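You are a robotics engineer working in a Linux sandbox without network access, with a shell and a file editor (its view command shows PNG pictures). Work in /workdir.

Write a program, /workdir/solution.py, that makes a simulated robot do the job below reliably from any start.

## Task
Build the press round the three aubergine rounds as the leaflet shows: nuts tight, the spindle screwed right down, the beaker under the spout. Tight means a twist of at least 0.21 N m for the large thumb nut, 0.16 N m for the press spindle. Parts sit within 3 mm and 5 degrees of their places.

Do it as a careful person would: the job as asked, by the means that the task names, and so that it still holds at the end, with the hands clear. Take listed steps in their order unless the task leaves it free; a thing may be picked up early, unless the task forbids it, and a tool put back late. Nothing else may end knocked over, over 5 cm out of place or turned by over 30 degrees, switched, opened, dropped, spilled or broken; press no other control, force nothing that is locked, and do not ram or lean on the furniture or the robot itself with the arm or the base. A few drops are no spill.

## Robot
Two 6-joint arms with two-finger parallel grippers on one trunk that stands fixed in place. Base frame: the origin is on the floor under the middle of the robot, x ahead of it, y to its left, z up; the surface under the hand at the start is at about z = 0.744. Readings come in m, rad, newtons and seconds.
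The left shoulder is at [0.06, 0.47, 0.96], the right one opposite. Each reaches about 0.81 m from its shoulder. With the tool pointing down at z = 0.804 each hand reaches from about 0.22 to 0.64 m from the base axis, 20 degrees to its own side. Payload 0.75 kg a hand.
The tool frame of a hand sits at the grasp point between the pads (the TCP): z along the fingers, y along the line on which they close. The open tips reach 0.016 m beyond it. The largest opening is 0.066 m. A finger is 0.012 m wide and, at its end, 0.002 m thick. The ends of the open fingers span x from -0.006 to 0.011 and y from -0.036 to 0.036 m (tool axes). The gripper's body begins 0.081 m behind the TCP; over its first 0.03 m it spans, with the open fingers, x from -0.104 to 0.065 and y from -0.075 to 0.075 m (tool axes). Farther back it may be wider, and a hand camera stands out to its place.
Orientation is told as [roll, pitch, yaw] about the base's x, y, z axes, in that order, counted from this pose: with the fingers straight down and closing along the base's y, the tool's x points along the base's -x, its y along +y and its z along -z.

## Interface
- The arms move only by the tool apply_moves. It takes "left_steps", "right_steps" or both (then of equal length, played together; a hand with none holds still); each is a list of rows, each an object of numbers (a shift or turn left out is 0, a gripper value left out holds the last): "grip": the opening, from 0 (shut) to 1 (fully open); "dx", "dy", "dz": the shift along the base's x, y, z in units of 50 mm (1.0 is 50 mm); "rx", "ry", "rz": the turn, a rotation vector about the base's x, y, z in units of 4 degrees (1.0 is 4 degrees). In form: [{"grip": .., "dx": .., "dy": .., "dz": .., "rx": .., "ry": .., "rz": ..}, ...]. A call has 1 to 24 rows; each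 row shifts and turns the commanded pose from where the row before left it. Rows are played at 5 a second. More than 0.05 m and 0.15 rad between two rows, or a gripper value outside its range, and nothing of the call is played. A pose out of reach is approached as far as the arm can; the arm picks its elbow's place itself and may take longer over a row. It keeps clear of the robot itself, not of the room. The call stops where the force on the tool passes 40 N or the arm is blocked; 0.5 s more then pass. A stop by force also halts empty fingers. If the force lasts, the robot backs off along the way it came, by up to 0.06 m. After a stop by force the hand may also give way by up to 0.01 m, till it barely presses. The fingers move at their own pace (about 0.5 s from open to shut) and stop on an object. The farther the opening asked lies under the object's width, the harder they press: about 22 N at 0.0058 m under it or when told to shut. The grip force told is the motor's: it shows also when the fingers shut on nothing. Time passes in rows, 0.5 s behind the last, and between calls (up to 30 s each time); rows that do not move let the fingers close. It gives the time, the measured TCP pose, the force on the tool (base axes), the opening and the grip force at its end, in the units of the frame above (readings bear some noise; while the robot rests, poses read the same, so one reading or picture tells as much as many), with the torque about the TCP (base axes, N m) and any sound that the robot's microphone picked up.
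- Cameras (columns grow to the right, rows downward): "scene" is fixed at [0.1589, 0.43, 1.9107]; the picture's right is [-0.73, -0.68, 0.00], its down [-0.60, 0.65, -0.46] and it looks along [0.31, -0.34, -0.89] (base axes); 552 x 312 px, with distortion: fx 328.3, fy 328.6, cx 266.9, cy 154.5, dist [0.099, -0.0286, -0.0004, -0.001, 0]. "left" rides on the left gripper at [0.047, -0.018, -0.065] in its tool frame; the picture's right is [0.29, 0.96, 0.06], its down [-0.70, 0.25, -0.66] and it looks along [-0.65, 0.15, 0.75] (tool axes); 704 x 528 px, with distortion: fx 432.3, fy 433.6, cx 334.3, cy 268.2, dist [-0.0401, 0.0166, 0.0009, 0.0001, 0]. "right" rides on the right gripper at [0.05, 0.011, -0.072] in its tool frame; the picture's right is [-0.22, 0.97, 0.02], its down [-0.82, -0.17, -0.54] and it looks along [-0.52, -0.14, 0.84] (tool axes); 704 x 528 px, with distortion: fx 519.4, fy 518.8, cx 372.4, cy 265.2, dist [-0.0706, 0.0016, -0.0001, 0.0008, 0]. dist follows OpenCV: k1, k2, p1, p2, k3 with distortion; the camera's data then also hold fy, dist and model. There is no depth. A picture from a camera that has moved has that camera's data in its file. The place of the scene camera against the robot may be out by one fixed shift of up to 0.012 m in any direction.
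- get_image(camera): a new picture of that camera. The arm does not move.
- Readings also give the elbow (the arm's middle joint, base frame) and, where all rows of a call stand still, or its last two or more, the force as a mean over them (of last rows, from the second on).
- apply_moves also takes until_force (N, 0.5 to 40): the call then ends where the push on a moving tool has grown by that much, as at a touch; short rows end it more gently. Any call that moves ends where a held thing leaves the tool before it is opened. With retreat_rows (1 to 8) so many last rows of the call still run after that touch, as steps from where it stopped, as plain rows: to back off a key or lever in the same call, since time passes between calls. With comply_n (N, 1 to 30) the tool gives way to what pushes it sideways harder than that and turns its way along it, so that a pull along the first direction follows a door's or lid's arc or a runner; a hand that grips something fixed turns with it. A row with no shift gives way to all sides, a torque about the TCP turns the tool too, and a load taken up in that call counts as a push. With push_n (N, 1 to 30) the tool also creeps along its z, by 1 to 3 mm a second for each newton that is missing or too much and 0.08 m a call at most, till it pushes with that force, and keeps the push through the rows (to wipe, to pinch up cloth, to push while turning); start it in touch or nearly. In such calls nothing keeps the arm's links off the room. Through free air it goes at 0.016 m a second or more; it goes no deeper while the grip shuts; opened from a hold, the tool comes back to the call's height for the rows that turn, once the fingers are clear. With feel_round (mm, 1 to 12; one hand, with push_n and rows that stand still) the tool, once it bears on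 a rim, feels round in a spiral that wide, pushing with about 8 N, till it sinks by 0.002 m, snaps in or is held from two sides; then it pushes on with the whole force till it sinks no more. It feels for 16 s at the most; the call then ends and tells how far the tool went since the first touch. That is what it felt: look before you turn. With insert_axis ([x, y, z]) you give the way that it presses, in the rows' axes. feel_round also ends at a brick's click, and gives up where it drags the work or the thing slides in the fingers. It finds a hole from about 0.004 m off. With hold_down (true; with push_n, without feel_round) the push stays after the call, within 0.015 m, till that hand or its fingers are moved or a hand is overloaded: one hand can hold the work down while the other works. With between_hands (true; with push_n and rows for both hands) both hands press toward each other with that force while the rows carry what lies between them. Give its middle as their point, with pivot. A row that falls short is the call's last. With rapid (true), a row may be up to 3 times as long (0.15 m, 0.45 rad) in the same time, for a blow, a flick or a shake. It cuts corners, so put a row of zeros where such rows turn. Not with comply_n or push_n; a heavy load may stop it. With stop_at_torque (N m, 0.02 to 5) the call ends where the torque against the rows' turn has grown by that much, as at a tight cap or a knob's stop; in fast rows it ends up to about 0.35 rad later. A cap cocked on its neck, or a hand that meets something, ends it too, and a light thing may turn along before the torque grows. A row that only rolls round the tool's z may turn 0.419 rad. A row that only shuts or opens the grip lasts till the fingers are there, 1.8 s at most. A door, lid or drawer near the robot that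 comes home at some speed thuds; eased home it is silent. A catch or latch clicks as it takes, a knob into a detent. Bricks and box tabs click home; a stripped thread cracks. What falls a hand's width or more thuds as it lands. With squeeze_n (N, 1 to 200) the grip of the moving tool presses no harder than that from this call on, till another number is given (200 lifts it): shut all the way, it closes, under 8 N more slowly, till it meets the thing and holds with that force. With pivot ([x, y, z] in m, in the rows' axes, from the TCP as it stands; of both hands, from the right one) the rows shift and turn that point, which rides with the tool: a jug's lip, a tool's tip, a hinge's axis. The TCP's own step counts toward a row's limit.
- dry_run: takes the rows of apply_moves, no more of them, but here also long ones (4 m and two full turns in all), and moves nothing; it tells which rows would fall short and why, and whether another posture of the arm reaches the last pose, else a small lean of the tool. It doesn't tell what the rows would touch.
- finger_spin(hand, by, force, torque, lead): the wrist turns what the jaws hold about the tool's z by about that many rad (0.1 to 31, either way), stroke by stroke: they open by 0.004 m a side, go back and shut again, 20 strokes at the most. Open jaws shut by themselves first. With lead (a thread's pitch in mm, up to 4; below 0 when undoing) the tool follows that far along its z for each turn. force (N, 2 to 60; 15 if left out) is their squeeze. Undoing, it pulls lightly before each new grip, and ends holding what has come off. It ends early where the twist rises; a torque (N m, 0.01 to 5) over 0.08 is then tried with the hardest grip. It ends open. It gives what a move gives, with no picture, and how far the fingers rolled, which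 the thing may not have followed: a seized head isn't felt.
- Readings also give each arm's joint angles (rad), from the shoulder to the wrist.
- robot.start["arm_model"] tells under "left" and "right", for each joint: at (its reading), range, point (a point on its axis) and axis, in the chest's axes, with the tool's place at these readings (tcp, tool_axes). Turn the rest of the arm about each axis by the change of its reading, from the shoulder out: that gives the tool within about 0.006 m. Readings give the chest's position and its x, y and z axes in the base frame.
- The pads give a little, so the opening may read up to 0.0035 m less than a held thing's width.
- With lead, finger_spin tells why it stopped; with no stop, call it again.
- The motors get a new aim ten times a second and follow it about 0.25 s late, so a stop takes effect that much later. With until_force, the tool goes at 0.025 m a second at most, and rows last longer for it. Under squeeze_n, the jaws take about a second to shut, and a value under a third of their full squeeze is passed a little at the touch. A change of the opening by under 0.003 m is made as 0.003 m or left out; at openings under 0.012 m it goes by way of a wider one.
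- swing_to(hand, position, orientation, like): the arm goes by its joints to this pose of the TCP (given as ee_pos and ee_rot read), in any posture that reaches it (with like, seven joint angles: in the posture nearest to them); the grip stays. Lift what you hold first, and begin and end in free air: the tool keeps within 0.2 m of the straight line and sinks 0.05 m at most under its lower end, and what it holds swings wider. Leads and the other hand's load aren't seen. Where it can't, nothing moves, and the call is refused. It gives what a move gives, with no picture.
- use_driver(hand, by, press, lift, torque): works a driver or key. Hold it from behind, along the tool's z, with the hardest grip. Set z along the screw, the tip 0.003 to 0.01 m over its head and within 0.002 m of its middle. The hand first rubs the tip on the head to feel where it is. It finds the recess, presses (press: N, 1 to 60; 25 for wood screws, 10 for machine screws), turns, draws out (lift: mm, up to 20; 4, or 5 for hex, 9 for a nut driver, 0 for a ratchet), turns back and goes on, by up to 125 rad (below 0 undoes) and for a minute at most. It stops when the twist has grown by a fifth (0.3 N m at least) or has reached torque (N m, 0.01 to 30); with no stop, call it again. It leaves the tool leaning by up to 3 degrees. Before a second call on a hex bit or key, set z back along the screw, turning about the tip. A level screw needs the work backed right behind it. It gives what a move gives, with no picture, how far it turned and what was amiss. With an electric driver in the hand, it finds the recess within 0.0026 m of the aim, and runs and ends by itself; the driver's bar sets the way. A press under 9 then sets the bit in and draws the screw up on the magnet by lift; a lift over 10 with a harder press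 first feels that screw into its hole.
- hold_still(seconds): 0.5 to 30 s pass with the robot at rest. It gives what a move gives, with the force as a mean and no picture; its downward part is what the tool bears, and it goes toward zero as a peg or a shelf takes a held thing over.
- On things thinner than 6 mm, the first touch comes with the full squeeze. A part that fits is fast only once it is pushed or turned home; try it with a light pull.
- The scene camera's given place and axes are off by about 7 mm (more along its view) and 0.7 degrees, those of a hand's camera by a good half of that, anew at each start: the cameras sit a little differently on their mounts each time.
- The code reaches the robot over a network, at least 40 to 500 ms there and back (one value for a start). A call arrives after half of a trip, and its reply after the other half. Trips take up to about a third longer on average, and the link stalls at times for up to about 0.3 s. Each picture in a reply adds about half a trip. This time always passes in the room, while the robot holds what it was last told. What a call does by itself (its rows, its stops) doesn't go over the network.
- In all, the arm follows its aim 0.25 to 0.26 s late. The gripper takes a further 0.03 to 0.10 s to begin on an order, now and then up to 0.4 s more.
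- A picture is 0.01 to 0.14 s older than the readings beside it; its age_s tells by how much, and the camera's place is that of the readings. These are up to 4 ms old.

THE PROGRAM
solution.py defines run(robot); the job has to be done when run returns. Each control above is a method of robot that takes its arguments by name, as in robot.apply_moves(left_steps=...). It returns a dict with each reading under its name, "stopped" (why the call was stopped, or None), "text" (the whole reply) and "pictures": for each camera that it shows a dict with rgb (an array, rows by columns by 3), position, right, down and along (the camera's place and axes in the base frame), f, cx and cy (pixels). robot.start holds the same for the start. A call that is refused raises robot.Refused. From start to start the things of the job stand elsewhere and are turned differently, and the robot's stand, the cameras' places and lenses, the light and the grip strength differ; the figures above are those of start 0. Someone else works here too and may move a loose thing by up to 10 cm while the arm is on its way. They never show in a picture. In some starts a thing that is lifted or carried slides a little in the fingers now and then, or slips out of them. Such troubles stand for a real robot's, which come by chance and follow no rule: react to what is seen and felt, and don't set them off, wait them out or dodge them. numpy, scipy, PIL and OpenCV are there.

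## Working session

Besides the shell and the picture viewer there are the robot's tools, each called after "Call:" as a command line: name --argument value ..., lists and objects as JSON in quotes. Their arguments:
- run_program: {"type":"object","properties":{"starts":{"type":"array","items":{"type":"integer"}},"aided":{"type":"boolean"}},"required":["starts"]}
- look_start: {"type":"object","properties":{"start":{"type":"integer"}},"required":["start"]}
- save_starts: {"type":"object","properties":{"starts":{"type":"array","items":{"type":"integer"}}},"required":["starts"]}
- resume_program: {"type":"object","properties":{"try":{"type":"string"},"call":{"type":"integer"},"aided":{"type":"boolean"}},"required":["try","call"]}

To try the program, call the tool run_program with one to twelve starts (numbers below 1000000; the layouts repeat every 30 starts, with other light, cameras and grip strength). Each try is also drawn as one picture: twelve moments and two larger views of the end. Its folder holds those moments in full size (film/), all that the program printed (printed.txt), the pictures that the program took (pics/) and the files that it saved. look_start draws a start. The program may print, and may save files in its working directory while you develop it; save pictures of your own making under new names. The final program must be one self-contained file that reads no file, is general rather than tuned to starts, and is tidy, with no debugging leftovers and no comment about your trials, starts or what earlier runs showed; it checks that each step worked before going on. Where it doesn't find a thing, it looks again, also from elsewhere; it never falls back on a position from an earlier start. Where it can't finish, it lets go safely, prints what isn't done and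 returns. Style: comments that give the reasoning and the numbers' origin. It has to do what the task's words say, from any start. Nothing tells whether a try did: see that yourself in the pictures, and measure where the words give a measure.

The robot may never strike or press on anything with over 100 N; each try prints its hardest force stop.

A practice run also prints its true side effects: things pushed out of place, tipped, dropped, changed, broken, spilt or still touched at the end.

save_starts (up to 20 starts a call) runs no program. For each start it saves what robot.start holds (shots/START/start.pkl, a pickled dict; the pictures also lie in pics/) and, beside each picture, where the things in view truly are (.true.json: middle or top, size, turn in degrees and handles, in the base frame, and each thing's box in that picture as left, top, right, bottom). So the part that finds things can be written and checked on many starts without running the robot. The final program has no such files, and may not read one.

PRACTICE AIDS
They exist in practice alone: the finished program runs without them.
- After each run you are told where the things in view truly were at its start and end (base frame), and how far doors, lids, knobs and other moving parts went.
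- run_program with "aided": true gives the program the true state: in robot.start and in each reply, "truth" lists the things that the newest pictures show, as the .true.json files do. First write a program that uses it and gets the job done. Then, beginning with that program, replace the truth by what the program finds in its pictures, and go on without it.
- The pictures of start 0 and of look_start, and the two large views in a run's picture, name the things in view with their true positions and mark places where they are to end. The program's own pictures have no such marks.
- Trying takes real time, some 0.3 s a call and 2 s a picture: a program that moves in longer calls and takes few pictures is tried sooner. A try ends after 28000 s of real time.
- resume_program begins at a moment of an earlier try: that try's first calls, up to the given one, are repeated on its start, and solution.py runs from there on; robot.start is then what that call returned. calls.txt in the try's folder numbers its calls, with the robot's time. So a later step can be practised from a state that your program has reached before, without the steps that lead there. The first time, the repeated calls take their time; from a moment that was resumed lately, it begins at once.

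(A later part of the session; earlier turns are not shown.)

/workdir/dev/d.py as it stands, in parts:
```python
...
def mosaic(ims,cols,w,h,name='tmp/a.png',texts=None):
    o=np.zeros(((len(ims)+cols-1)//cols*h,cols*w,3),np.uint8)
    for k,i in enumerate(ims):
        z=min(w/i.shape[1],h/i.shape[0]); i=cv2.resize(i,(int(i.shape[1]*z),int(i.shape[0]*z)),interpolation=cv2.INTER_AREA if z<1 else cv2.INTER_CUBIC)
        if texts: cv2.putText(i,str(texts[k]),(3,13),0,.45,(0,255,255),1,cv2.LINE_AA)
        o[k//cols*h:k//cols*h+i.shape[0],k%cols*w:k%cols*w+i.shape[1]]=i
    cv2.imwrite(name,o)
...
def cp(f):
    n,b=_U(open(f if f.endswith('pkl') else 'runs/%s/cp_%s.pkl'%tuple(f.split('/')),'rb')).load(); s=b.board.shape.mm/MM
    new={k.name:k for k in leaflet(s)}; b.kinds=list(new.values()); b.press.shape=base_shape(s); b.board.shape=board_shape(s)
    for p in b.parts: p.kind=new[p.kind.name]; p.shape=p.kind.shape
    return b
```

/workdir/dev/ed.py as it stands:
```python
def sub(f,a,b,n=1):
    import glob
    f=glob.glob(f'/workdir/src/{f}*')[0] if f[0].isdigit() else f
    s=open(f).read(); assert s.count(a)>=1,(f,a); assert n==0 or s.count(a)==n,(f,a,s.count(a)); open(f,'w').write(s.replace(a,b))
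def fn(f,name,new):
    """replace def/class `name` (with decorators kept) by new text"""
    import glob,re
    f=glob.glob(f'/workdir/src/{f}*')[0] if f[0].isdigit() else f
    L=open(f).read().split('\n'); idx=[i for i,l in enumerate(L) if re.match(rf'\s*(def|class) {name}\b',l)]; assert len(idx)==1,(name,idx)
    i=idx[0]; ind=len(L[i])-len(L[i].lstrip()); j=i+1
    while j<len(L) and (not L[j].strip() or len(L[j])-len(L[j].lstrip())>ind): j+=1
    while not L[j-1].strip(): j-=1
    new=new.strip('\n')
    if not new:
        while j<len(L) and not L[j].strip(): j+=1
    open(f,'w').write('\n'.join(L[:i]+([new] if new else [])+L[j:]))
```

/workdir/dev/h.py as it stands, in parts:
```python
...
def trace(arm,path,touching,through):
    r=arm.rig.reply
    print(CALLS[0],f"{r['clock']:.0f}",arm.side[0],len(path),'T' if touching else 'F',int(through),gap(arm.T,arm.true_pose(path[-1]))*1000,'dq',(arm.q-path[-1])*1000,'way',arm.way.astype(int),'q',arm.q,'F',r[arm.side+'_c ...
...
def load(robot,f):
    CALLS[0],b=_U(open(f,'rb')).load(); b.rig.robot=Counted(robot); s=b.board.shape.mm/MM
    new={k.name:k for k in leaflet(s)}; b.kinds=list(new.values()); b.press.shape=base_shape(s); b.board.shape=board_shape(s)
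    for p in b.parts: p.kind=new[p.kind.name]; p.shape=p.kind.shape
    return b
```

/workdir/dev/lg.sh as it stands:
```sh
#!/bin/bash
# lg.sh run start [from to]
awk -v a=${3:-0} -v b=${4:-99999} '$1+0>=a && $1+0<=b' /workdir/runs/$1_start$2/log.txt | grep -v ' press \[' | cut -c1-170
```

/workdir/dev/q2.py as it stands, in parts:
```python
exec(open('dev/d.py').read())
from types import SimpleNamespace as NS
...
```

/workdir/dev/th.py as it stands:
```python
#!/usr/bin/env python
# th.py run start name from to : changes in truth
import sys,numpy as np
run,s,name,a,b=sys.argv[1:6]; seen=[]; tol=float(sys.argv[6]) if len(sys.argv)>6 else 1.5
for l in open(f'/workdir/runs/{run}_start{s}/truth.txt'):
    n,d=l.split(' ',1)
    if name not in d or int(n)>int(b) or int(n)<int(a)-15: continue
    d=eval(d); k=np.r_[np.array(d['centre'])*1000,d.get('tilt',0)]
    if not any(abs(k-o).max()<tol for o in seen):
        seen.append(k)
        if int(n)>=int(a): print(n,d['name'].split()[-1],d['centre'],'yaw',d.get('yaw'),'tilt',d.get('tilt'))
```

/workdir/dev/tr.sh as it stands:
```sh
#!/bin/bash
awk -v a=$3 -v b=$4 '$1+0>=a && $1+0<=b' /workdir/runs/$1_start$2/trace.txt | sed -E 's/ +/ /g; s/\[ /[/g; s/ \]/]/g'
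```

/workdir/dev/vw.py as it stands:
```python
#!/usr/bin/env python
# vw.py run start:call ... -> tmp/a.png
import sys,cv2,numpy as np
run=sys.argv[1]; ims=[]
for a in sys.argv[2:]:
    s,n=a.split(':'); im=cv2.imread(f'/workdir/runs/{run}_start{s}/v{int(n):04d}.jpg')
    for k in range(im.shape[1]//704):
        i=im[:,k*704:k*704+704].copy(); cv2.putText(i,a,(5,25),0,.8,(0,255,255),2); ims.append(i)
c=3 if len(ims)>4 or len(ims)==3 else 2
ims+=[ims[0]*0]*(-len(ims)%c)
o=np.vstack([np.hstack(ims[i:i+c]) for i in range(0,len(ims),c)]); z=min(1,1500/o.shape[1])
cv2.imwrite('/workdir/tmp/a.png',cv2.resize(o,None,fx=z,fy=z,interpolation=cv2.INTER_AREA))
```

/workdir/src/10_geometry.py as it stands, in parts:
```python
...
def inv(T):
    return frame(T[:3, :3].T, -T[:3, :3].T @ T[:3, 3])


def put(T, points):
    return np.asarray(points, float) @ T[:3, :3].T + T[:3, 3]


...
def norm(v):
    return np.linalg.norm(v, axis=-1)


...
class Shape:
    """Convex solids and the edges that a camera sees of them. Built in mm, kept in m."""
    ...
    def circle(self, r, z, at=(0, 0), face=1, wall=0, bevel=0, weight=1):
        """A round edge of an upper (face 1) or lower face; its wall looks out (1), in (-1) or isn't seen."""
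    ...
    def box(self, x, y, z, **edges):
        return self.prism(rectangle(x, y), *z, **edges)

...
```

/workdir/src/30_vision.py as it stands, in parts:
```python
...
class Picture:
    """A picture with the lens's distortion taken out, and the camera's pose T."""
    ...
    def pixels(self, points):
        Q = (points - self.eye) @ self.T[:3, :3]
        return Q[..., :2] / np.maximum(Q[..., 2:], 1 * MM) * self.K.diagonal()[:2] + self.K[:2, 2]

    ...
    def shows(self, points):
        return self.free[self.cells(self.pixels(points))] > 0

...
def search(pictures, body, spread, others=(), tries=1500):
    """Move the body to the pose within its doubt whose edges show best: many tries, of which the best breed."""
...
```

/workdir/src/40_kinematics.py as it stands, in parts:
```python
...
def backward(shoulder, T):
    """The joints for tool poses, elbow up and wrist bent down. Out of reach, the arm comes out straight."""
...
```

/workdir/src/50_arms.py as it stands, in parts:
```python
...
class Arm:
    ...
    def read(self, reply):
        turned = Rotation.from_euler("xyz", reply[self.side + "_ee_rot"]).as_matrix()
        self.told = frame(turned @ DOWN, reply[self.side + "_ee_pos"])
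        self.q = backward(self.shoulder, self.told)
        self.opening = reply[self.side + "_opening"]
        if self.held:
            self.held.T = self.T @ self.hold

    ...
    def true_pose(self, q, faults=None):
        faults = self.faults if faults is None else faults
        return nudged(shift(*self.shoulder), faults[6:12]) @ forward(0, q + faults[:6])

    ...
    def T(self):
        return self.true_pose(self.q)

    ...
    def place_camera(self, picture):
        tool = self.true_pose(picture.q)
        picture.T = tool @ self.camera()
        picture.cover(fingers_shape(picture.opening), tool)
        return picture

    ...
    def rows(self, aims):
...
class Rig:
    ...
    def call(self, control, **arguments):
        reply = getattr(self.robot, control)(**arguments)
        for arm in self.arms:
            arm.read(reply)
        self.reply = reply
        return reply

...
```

```bash
cd /workdir && echo 9; dev/lg.sh 019 9 308 317; dev/th.py 019 9 hoop 312 318;  echo 13; dev/lg.sh 019 13 186 232; grep ' press \[' runs/019_start13/log.txt | cut -c1-90 | tail -12; echo 14;  dev/lg.sh 019 14 308 326; dev/tr.sh 019 14 322 326;  dev/lg.sh 019 14 385 427; grep ' press \[' runs/019_start14/log.txt | cut -c1-90 | awk '$1>380 && $1<470'; dev/vw.py 019 13:231 6:218
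```

```text
9
309 775s followed hoop [0.65] [-0.9  -2.25 -1.44  0.02 -3.18  0.49] v0309.jpg
311 780s plan hoop right 4.526 3.722 [ 0.   -0.38 -0.92] [ 0.27 -0.27 -0.92] False 
312 781s glance 0.670 61.000 
313 782s at grasp [-0.24 -0.22  0.73 -0.12  4.69 -3.07] 
314 784s gripped 3.900 3.722 [ 0.72  0.73  0.64  3.24 -1.13  3.62] 
316 789s STOP stopped in row 5 (right hand): the held thing left the tool; the commanded pose is now the measured one 
316 789s MISHAP the right arm was stopped on its way ['    self.move(arm, tool(clear, kind.aside))', '    ~~~~~~~~~^^^^^^^^^^^^^^^^^^^^^^^^^^^^^^', '  File "solution.py",
315 hoop [0.3, -0.271, 0.769] yaw 133.0 tilt 1
316 hoop [0.342, -0.24, 0.746] yaw 138.0 tilt 0
13
192 508s followed sleeve [0.63] [ 0.12  0.01 -0.32  0.18  0.34 -0.75] v0192.jpg
194 513s plan sleeve right 2.107 25.496 [ 0.71  0.   -0.71] [-0.18  0.68 -0.71] False 
195 513s glance 0.620 142.511 
196 515s at grasp [-1.19  0.11 -1.05 -0.72  5.18  1.27] 
197 518s gripped 23.200 25.496 [-0.69  0.39 -0.93  2.55  0.7   4.41] 
205 546s followed sleeve [0.53 0.5  0.47] [-1.05  0.11  0.51  7.68  1.99 -0.04] v0205.jpg
214 565s followed sleeve [0.55] [-0.45  0.15 -0.38  5.35 -1.07 -0.06] v0214.jpg
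215 568s peck [0. 0.] [-0.02  0.09 -4.99] [-2.7 -2.5  1.2] 
216 574s placed [ 0.51 -0.4   0.8  -0.04 -0.7  -3.68] 
224 593s MISHAP the press is not to be seen ['    self.register(pictures, 4 * slide)', '    ~~~~~~~~~~~~~^^^^^^^^^^^^^^^^^^^^^', '  File "solution.py", line 1381, in regi
231 612s followed sleeve [ 0.02 -0.   -0.01] [-6.64  2.16  0.06 -0.09 -0.18  0.01] v0231.jpg
231 612s MISHAP the sleeve is not where it was ['    self.locate(leg.arm, part, leg.pose)', '    ~~~~~~~~~~~^^^^^^^^^^^^^^^^^^^^^^^^^', '  File "solution.py", line 1548, 
100 298s press [ 0.2   0.17  0.   -0.02  0.   -0.42] [0.57 0.59 0.62] [-0.18  0.03 -0.3   
117 333s press [-0.16 -0.19 -0.   -0.01 -0.    0.19] [0.55 0.63] [-0.15 -0.19  0.11  2.61 
139 389s press [ 0.13  0.08  0.01 -0.01  0.    0.17] [0.55 0.54 0.61] [-0.28 -0.15 -0.59  
151 414s press [-0.34 -0.25 -0.   -0.02 -0.01 -0.44] [0.57 0.62] [-0.25 -0.11  0.36  3.18 
172 464s press [ 0.33  0.14  0.01 -0.    0.   -0.34] [0.55 0.54 0.59] [-0.24 -0.15 -0.4   
185 491s press [-0.31 -0.07  0.    0.   -0.01  0.67] [0.57 0.63] [-0.09 -0.25 -0.39 -0.01 
205 546s press [ 0.15 -0.01 -0.   -0.01  0.   -0.37] [0.63 0.57 0.48] [-0.18 -0.32  0.1   
214 565s press [ 0.01  0.03  0.   -0.   -0.    0.29] [0.64 0.67 0.49] [-0.16 -0.23 -0.32  
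224 593s press [ 1.58 -0.25  0.    0.    0.   -2.36] [0.03 0.04] [-0.28  0.1   0.1  -0.15 
224 593s press [ 4.56 -2.18 -0.    0.    0.   -5.43] [0.04 0.06] [ 0.19 -0.06  0.14 -0.85 
224 593s press [ 22.94 -47.    -0.     0.     0.   125.36] [0.09 0.04] [-0.54  0.05  0.11 
224 593s press [ 23.38 -74.17  -0.    -0.    -0.   108.12] [0.05 0.05] [-0.26 -0.2   0.05 
14
308 741s followed sleeve [0.56] [  0.18  -0.76  -0.36  -2.63 -11.37   0.03] v0308.jpg
308 741s checked 0.796 0.668 
308 741s CHECKPOINT sleeve1 
316 764s followed hoop [0.68] [-0.14 -1.09  0.51  0.54  3.47 -3.26] v0316.jpg
319 769s plan hoop right 11.851 3.858 [-0.43  0.43 -0.79] [ 0.59 -0.14 -0.8 ] True 
320 770s glance 0.524 108.000 
322 772s at grasp [-0.65 -0.55 -3.01 -0.6   7.87  0.49] 
323 775s gripped 4.400 3.858 [-0.45 -0.46 -2.92 -0.61  7.88  2.49] 
325 782s STOP stopped in row 5 (right hand): the force on the tool passed its limit at 40 N (the readings are from after the stop); the commanded pose is now the measured
325 782s MISHAP the right arm was stopped on its way ['    self.move(arm, shift(z=0.03) @ goal @ inv(arm.hold))', '    ~~~~~~~~~^^^^^^^^^^^^^^^^^^^^^^^^^^^^^^^^^^^^^^^^^^
322 649 r 2 T 1 [-0.65 -0.55 -3.01 -0.6 7.87 0.49] dq [-1.31 5.44 -3.59 7.93 2.56 -7.7] way [-1 1 -1 1 1 -1] q [0.53 1.1 0.86 -0.61 0.78 -2.05] F [-23.6, -13.8, 5.3] [0.14, -0.22, 0.16] 13.5
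324 652 r 5 F 1 [-0.85 -0.13 -5.03 -2.4 7.3 6.11] dq [-0.85 7.01 0.83 4.41 -4.26 -7.73] way [1 -1 1 1 1 -1] q [0.54 1.05 0.87 -0.6 0.81 -2.08] F [27.2, 15.9, -11.0] [-0.1, 0.14, -0.01] 4.4
325 654 r 59 F 0 [346.73 -304.11 57.8 -114.62 9.3 -1797.6] dq [-503.67 198.05 -632.82 -1203.37 556.45 -4306.16] way [-1 1 1 1 -1 -1] q [0.54 1.04 0.69 -0.5 1.06 -2.26] F [11.1, 6.1, 1.1] [-0.19, 0.24, -0.06] 4.4
385 948s followed hoop [0.57] [ 0.04 -0.38  0.13 -2.57 -0.66 -8.65] v0385.jpg
385 948s checked 0.390 0.518 
385 948s CHECKPOINT hoop0 
389 959s followed stave [0.53 0.5  0.47] [ 0.18 -0.27 -0.93  0.61  0.72 22.99] v0389.jpg
392 966s plan stave left 0.855 25.079 [ 0.38  0.   -0.92] [ 0.38  0.   -0.92] False 
393 967s glance 0.643 72.000 
394 969s at grasp [-0.23 -0.18 -0.37  0.71 -2.26  1.43] 
395 971s gripped 23.900 25.079 [-0.03 -0.07 -0.87  0.73 -2.28  1.47] 
403 999s followed stave [0.58] [ -1.41   0.46  -1.32  -2.21   4.98 -10.25] v0403.jpg
412 1028s followed stave [0.51 0.48 0.44] [ 0.   -0.37  0.3  -2.25  8.55  6.67] v0412.jpg
413 1034s peck [0. 0.] [ 1.1  -1.74  0.29] [ 5.2 -4.3  8.5] 
414 1041s peck [0. 0.] [ 0.92 -0.64  0.21] [ 4.3 -5.6 10.7] 
415 1048s peck [0. 0.] [ 0.53 -0.91  0.26] [ 5.8 -4.4  9.8] 
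416 1055s peck [0.  0.2] [ 0.16 -1.3   0.18] [ 9.  -8.7 12.1] 
417 1064s peck [0.  0.2] [2.   1.58 0.25] [ 4.9 -4.4  8.6] 
418 1070s peck [0.  0.2] [-1.38 -1.43  0.18] [ 5.3 -5.1  9.8] 
419 1077s peck [0.  0.2] [0.61 2.76 0.28] [-5.2  3.   6. ] 
420 1084s peck [0.  0.2] [ 1.1  -2.28  0.  ] [11.6 -9.  12.4] 
421 1092s peck [0.  0.2] [-0.58  0.05 -0.18] [ 4.2 -4.6 10.4] 
422 1099s peck [0.2 0.2] [ 0.32  1.44 -0.23] [ 3.  -4.4  9.4] 
423 1105s peck [0.2 0.2] [ 0.52 -0.49 -0.37] [ 8.2 -7.1 11. ] 
424 1112s peck [0.  0.2] [ 0.61  0.24 -0.64] [10.3 -9.7 12.2] 
425 1119s peck [-0.2  0.2] [ 0.75  1.44 -0.87] [ 7.4 -6.1  9.6] 
426 1126s peck [-0.2  0.2] [-1.86  0.19 -1.32] [ 4.2 -3.4  8.6] 
426 1126s MISHAP the stave does not go in ['    self.peck(arm, tool(low - 4 * MM))', '    ~~~~~~~~~^^^^^^^^^^^^^^^^^^^^^^^^^', '  File "solution.py", line 1678, in peck']
385 948s press [-0.15  0.29  0.   -0.02 -0.01  0.5 ] [0.64 0.6 ] [-0.09 -0.29  0.1   2.24 
403 999s press [ 0.57 -0.56  0.    0.   -0.   -0.42] [0.59 0.51 0.38] [ 0.21  0.1  -0.13 -
412 1028s press [ 0.21 -0.19 -0.   -0.   -0.   -3.04] [0.66 0.06 0.01] [ 0.08 -0.05  0.38 
462 1243s press [ 1.87 -0.69 -0.01  0.01  0.   -3.69] [0.27 0.17 0.06] [-0.53  0.12  0.88 
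462 1243s press [ 2.88 -3.75  0.   -0.01 -0.   -1.89] [0.25 0.25 0.07] [-0.09  0.12 -0.21 
462 1243s press [ 15.4   -5.8    0.    -0.    -0.01 152.96] [0.35 0.15 0.18] [-0.11  0.23 
462 1243s press [ 15.39  -5.81   0.    -0.01  -0.01 153.09] [0.35 0.15 0.18] [-0.09  0.22 
```

View /workdir/tmp/a.png

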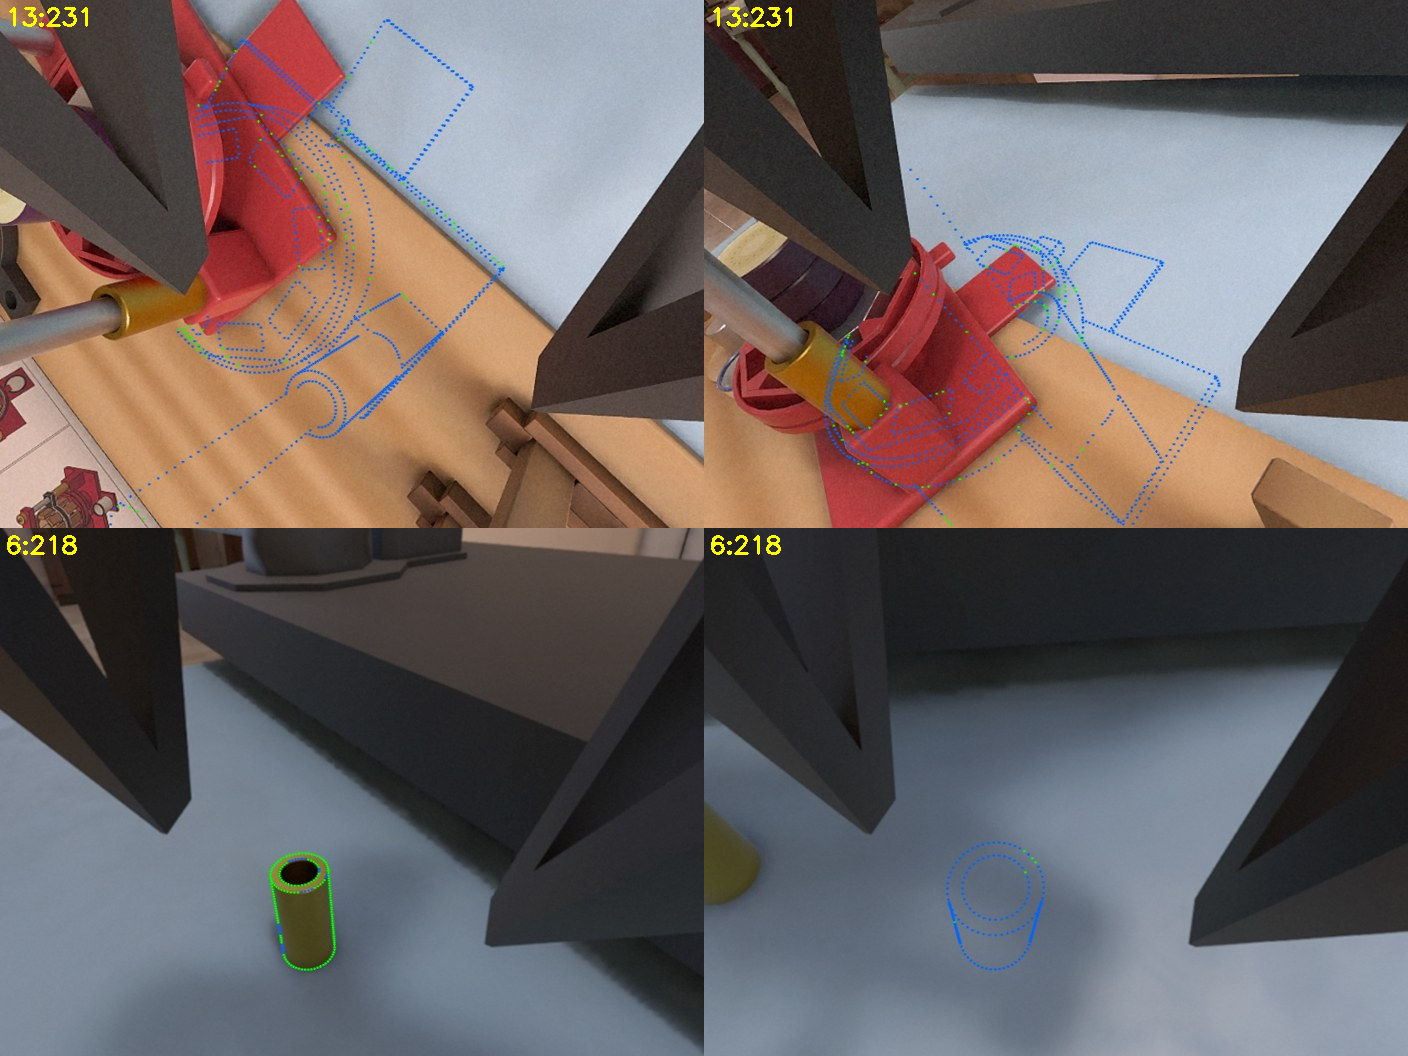

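```bash
cd /workdir && dev/th.py 019 13 sleeve 214 226; dev/tr.sh 019 13 216 222; echo; dev/th.py 019 14 hoop 380 470;  dev/tr.sh 019 14 404 412; echo; dev/th.py 019 14 hoop 320 326; dev/th.py 019 6 hoop 340 390
```

```text
215 sleeve [0.447, 0.046, 0.95] yaw -138.0 tilt 0
216 sleeve [0.448, 0.046, 0.836] yaw -138.0 tilt 1
217 sleeve [0.447, 0.046, 0.831] yaw -140.0 tilt 0
219 sleeve [0.497, -0.045, 0.831] yaw -155.0 tilt 0
216 476 r 13 T 1 [0.51 -0.4 1.3 -0.04 -0.7 -3.68] dq [-0.34 -1.11 -2.2 0.72 4.51 -0.01] way [1 1 1 -1 -1 1] q [1.1 0.83 1.14 -0.88 0.76 1.25] F [1.3, 1.8, 3.0] [-0.2, 0.1, -0.27] 23.2
218 479 r 5 F 1 [-0.8 0.27 2.96 2.65 0.79 5.67] dq [-0.02 -7.84 4.47 5.16 -3.3 -7.42] way [0 -1 -1 1 1 -1] q [1.1 0.79 1.13 -0.84 0.79 1.19] F [-0.6, 0.9, -7.2] [0.2, -0.14, 0.26] 30.2
220 486 r 28 F 1 [1.49 -0.77 0.9 -5.73 -7.34 3.05] dq [1.61 -0.13 -2.89 -2.75 -5.88 -1.65] way [-1 -1 1 1 1 -1] q [-0.35 -0.44 1.93 -0.05 1.66 -0.39] F [9.4, -2.8, 3.5] [-0.22, -0.31, -0.01] 30.2
221 488 l 8 F 1 [0.99 0.15 -1.24 5.25 -0.25 -0.87] dq [-0.06 4.83 -5.1 6.67 2.19 -3.27] way [-1 -1 1 1 -1 -1] q [-0.59 0.38 1.61 -0.55 0.8 2.42] F [15.3, -8.6, -1.6] [0.07, 0.35, -0.16] 66.1

409 hoop [0.491, 0.101, 0.873] yaw -78.0 tilt 0
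404 818 l 2 F 1 [-0.81 0.21 -0.89 1.85 2.22 -1.83] dq [-0.44 -1.66 5.16 -0.63 -0.6 1.42] way [-1 1 -1 1 1 -1] q [-0.72 0.63 0.82 0.03 1.37 0.01] F [-17.8, 16.0, -8.8] [-0.31, -0.22, -0.05] 23.9
405 820 l 7 F 1 [-0.16 -0.22 -1.52 2.65 1.25 -0.38] dq [-0.87 3.04 -0.93 1.49 0.58 -0.8] way [1 1 1 0 -1 0] q [-0.72 0.64 1.1 0.03 1.07 0.01] F [2.6, -2.9, 5.6] [0.17, 0.37, 0.03] 23.9
406 820 l 2 F 1 [-0.55 0.18 -1.8 1.95 1.86 -0.96] dq [-0.39 0.91 3.79 -0.02 -2.01 0.64] way [1 1 -1 0 1 0] q [-0.72 0.65 1.08 0.03 1.08 0.01] F [-9.6, 7.6, -1.1] [0.18, 0.26, 0.05] 23.9
407 823 r 9 F 1 [0.19 0.96 -1.34 -4.91 0.82 0.67] dq [0.57 6.18 -7.57 4.47 3.76 -7.48] way [-1 1 1 -1 -1 -1] q [1.18 0.6 1.4 -0.98 0.73 0.73] F [0.5, 4.2, 2.8] [-0.2, -0.1, -0.18] 65.9
410 831 r 34 F 1 [-0.31 -0.22 0.77 -1.58 -2.57 1.19] dq [0.43 -2.53 1.34 -2.78 0.04 -0.11] way [-1 1 1 1 -1 -1] q [0.61 0.68 1.13 0.84 0.83 2.25] F [5.2, 3.5, 5.3] [-0.17, 0.15, 0.18] 65.9

323 hoop [0.688, -0.151, 0.763] yaw -53.0 tilt 0
324 hoop [0.688, -0.151, 0.785] yaw -53.0 tilt 1
325 hoop [0.687, -0.154, 0.836] yaw -53.0 tilt 6
326 hoop [0.304, -0.26, 0.816] yaw -175.0 tilt 2
355 hoop [0.651, -0.233, 0.771] yaw 97.0 tilt 2
356 hoop [0.468, 0.026, 0.971] yaw 86.0 tilt 2
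362 hoop [0.469, 0.027, 0.993] yaw 88.0 tilt 1
363 hoop [0.469, 0.028, 0.99] yaw 88.0 tilt 1
364 hoop [0.47, 0.027, 0.988] yaw 88.0 tilt 1
365 hoop [0.469, 0.027, 0.982] yaw 88.0 tilt 0
366 hoop [0.468, 0.026, 0.927] yaw 88.0 tilt 0
367 hoop [0.467, 0.028, 0.933] yaw 88.0 tilt 0
368 hoop [0.468, 0.026, 0.933] yaw 88.0 tilt 0
372 hoop [0.49, 0.009, 0.934] yaw 88.0 tilt 0
373 hoop [0.486, 0.014, 0.861] yaw 88.0 tilt 0
```

```bash
cd /workdir
cat > tmp/t.py <<'E'
exec(open('dev/d.py').read())
import re
b=cp('016_start0/stave2')
fs=sorted(glob.glob('runs/016_start0/pics/*.json'))
def mk(f):
    d=json.load(open(f)); d['rgb']=cv2.imread(f[:-4]+'png')[...,::-1]; p=Picture(d); arm=b.rig.left if 'left' in f else b.rig.right
    p.arm=arm; p.q=backward(arm.shoulder,p.T@inv(arm.told_mount)); p.opening=.066; return arm.place_camera(p)
ims=[]
for i in range(2,len(fs)):
    s=['left' in f for f in fs[i-2:i+1]]; n=[int(os.path.basename(f)[:3]) for f in fs[i-2:i+1]]
    if s[0]==s[1]!=s[2] and n[2]==n[1]+1:
        own=mk(fs[i]); T=own.arm.true_pose(own.q)
        for f in fs[i-2:i]:
            p=mk(f); box=Shape().box((-30, 32), (-77, 77), (-100, -68)); c=put(T,box.corners[0])
            if p.shows(c).sum()>=4:
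                im=(255*(p.rgb[...,::-1]/255.)**.5).astype(np.uint8).copy()
                for sh,col in ((box,(0,255,255)),(Shape().box((-107, -20), (-25, 25), (-138, -90)),(0,255,0)),(Shape().box((28, 70), (-32, 32), (-95, -52)),(255,100,0))):
                    for u in p.pixels(put(T,sh.rows[:,:3])): cv2.circle(im,tuple(np.clip(u,-999,999).astype(int)),1,col,-1)
                ims.append((p.shows(c).sum(),im[::-1,::-1].copy(),n[2]))
ims.sort(key=lambda a:-a[0]); print(len(ims))
mosaic([a[1] for a in ims[:6]],3,560,420,texts=[a[2] for a in ims])
R=[]
for f in glob.glob('runs/019_*/trace.txt'):
    for l in open(f):
        if ' F 1 ' in l:
            q=np.array(re.search(r' q \[(.*?)\]',l)[1].split(),float); F=eval(re.search(r' F (\[.*?\])',l)[1]); R.append((q[2],norm(F)))
R=np.array(R)
for a in np.arange(.5,1.4,.07):
    m=(R[:,0]>=a)&(R[:,0]<a+.07)
    if m.any(): print(round(a,2),m.sum(),np.percentile(R[m,1],[50,90,100]).round(0))
E
python tmp/t.py
```

```text
23
0.5 13 [28. 32. 36.]
0.57 40 [25. 30. 35.]
0.64 60 [25. 30. 35.]
0.71 63 [24. 29. 31.]
0.78 98 [20. 27. 35.]
0.85 72 [13. 26. 33.]
0.92 43 [19. 25. 27.]
0.99 38 [17. 22. 27.]
1.06 75 [17. 21. 24.]
1.13 39 [18. 22. 23.]
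1.2 57 [16. 21. 23.]
1.27 42 [15. 19. 21.]
1.34 77 [12. 18. 32.]
```

View /workdir/tmp/a.png

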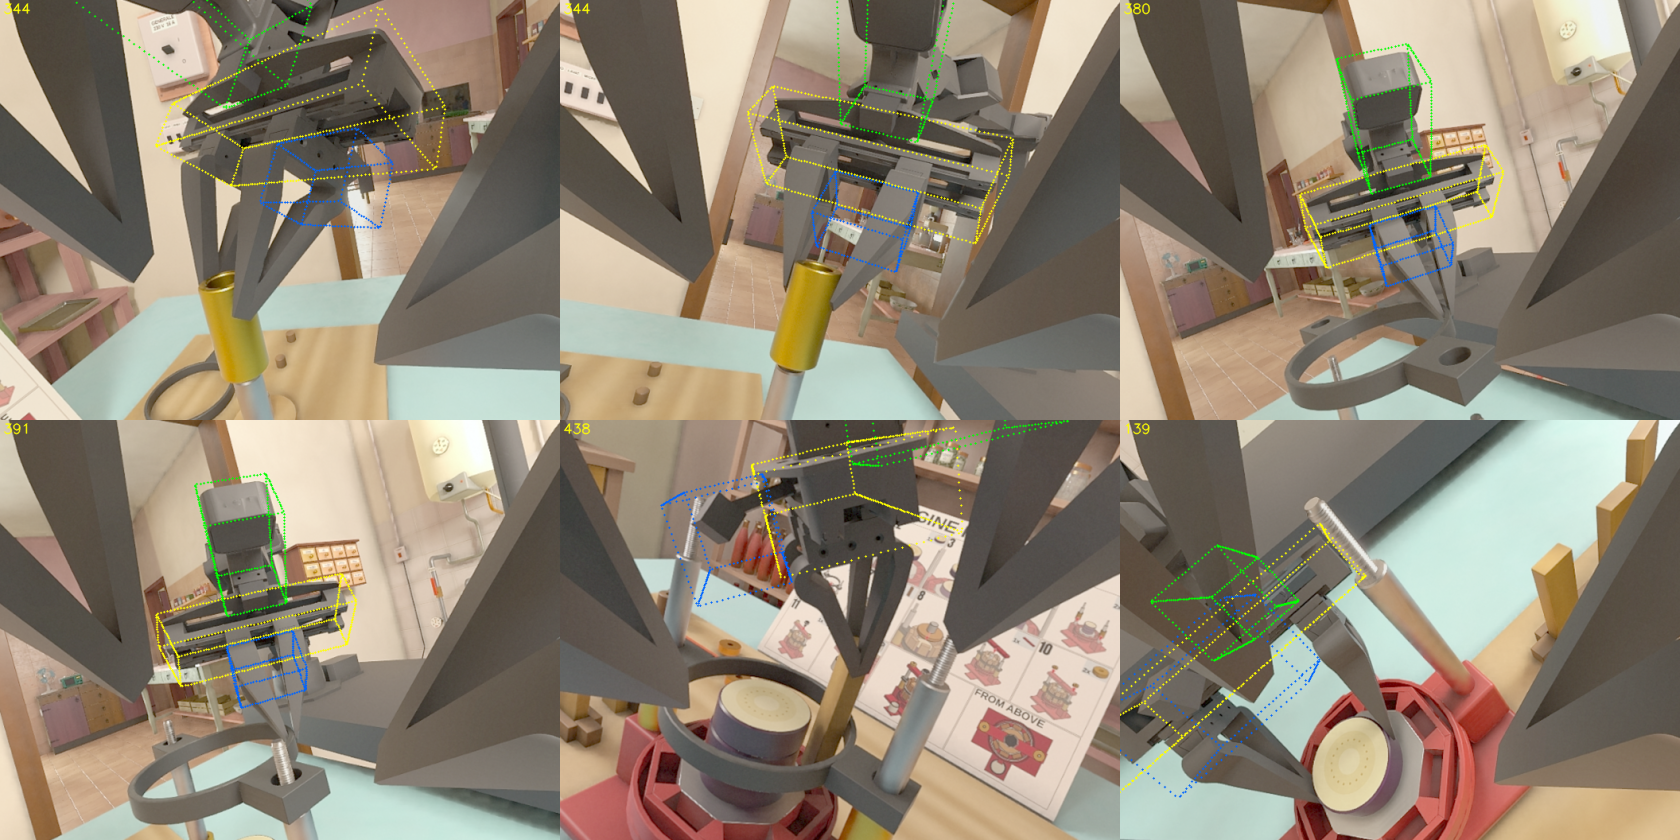

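```bash
cd /workdir && ls -la && wc -l src/*.py && cat build.sh
```

```text
total 144
drwxr-xr-x  9 agent agent  4096 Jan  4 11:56 .
drwxr-xr-x 22 root  root   4096 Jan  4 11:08 ..
-rwxr-xr-x  1 agent agent   302 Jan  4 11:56 build.sh
drwxr-xr-x  2 agent agent  4096 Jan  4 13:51 dev
drwxr-xr-x  2 agent agent  4096 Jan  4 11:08 pics
drwxr-xr-x 36 agent agent  4096 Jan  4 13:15 runs
drwxr-xr-x 37 agent agent  4096 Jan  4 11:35 shots
-rw-r--r--  1 agent agent 95691 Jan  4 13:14 solution.py
drwxr-xr-x  2 agent agent  4096 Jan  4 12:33 src
drwxr-xr-x  3 agent agent  4096 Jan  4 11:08 start0
-rw-r--r--  1 agent agent   692 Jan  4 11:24 tile.py
drwxr-xr-x  2 agent agent  4096 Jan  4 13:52 tmp
  215 src/10_geometry.py
   94 src/20_shapes.py
  230 src/30_vision.py
   82 src/35_finding.py
   78 src/40_kinematics.py
  233 src/50_arms.py
  119 src/60_room.py
  130 src/62_kinds.py
   69 src/65_planning.py
  240 src/70_bench.py
  238 src/80_handling.py
  100 src/90_job.py
 1828 total
#!/bin/bash
# ./build.sh [extra dev files...]
cd /workdir; python - "$@" <<'P'
import sys,glob
open('solution.py','w').write('\n\n\n'.join(open(f).read().strip('\n') for f in sorted(glob.glob('src/*.py'))+sys.argv[1:])+'\n')
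compile(open('solution.py').read(),'solution.py','exec')
P
wc -l solution.py
```

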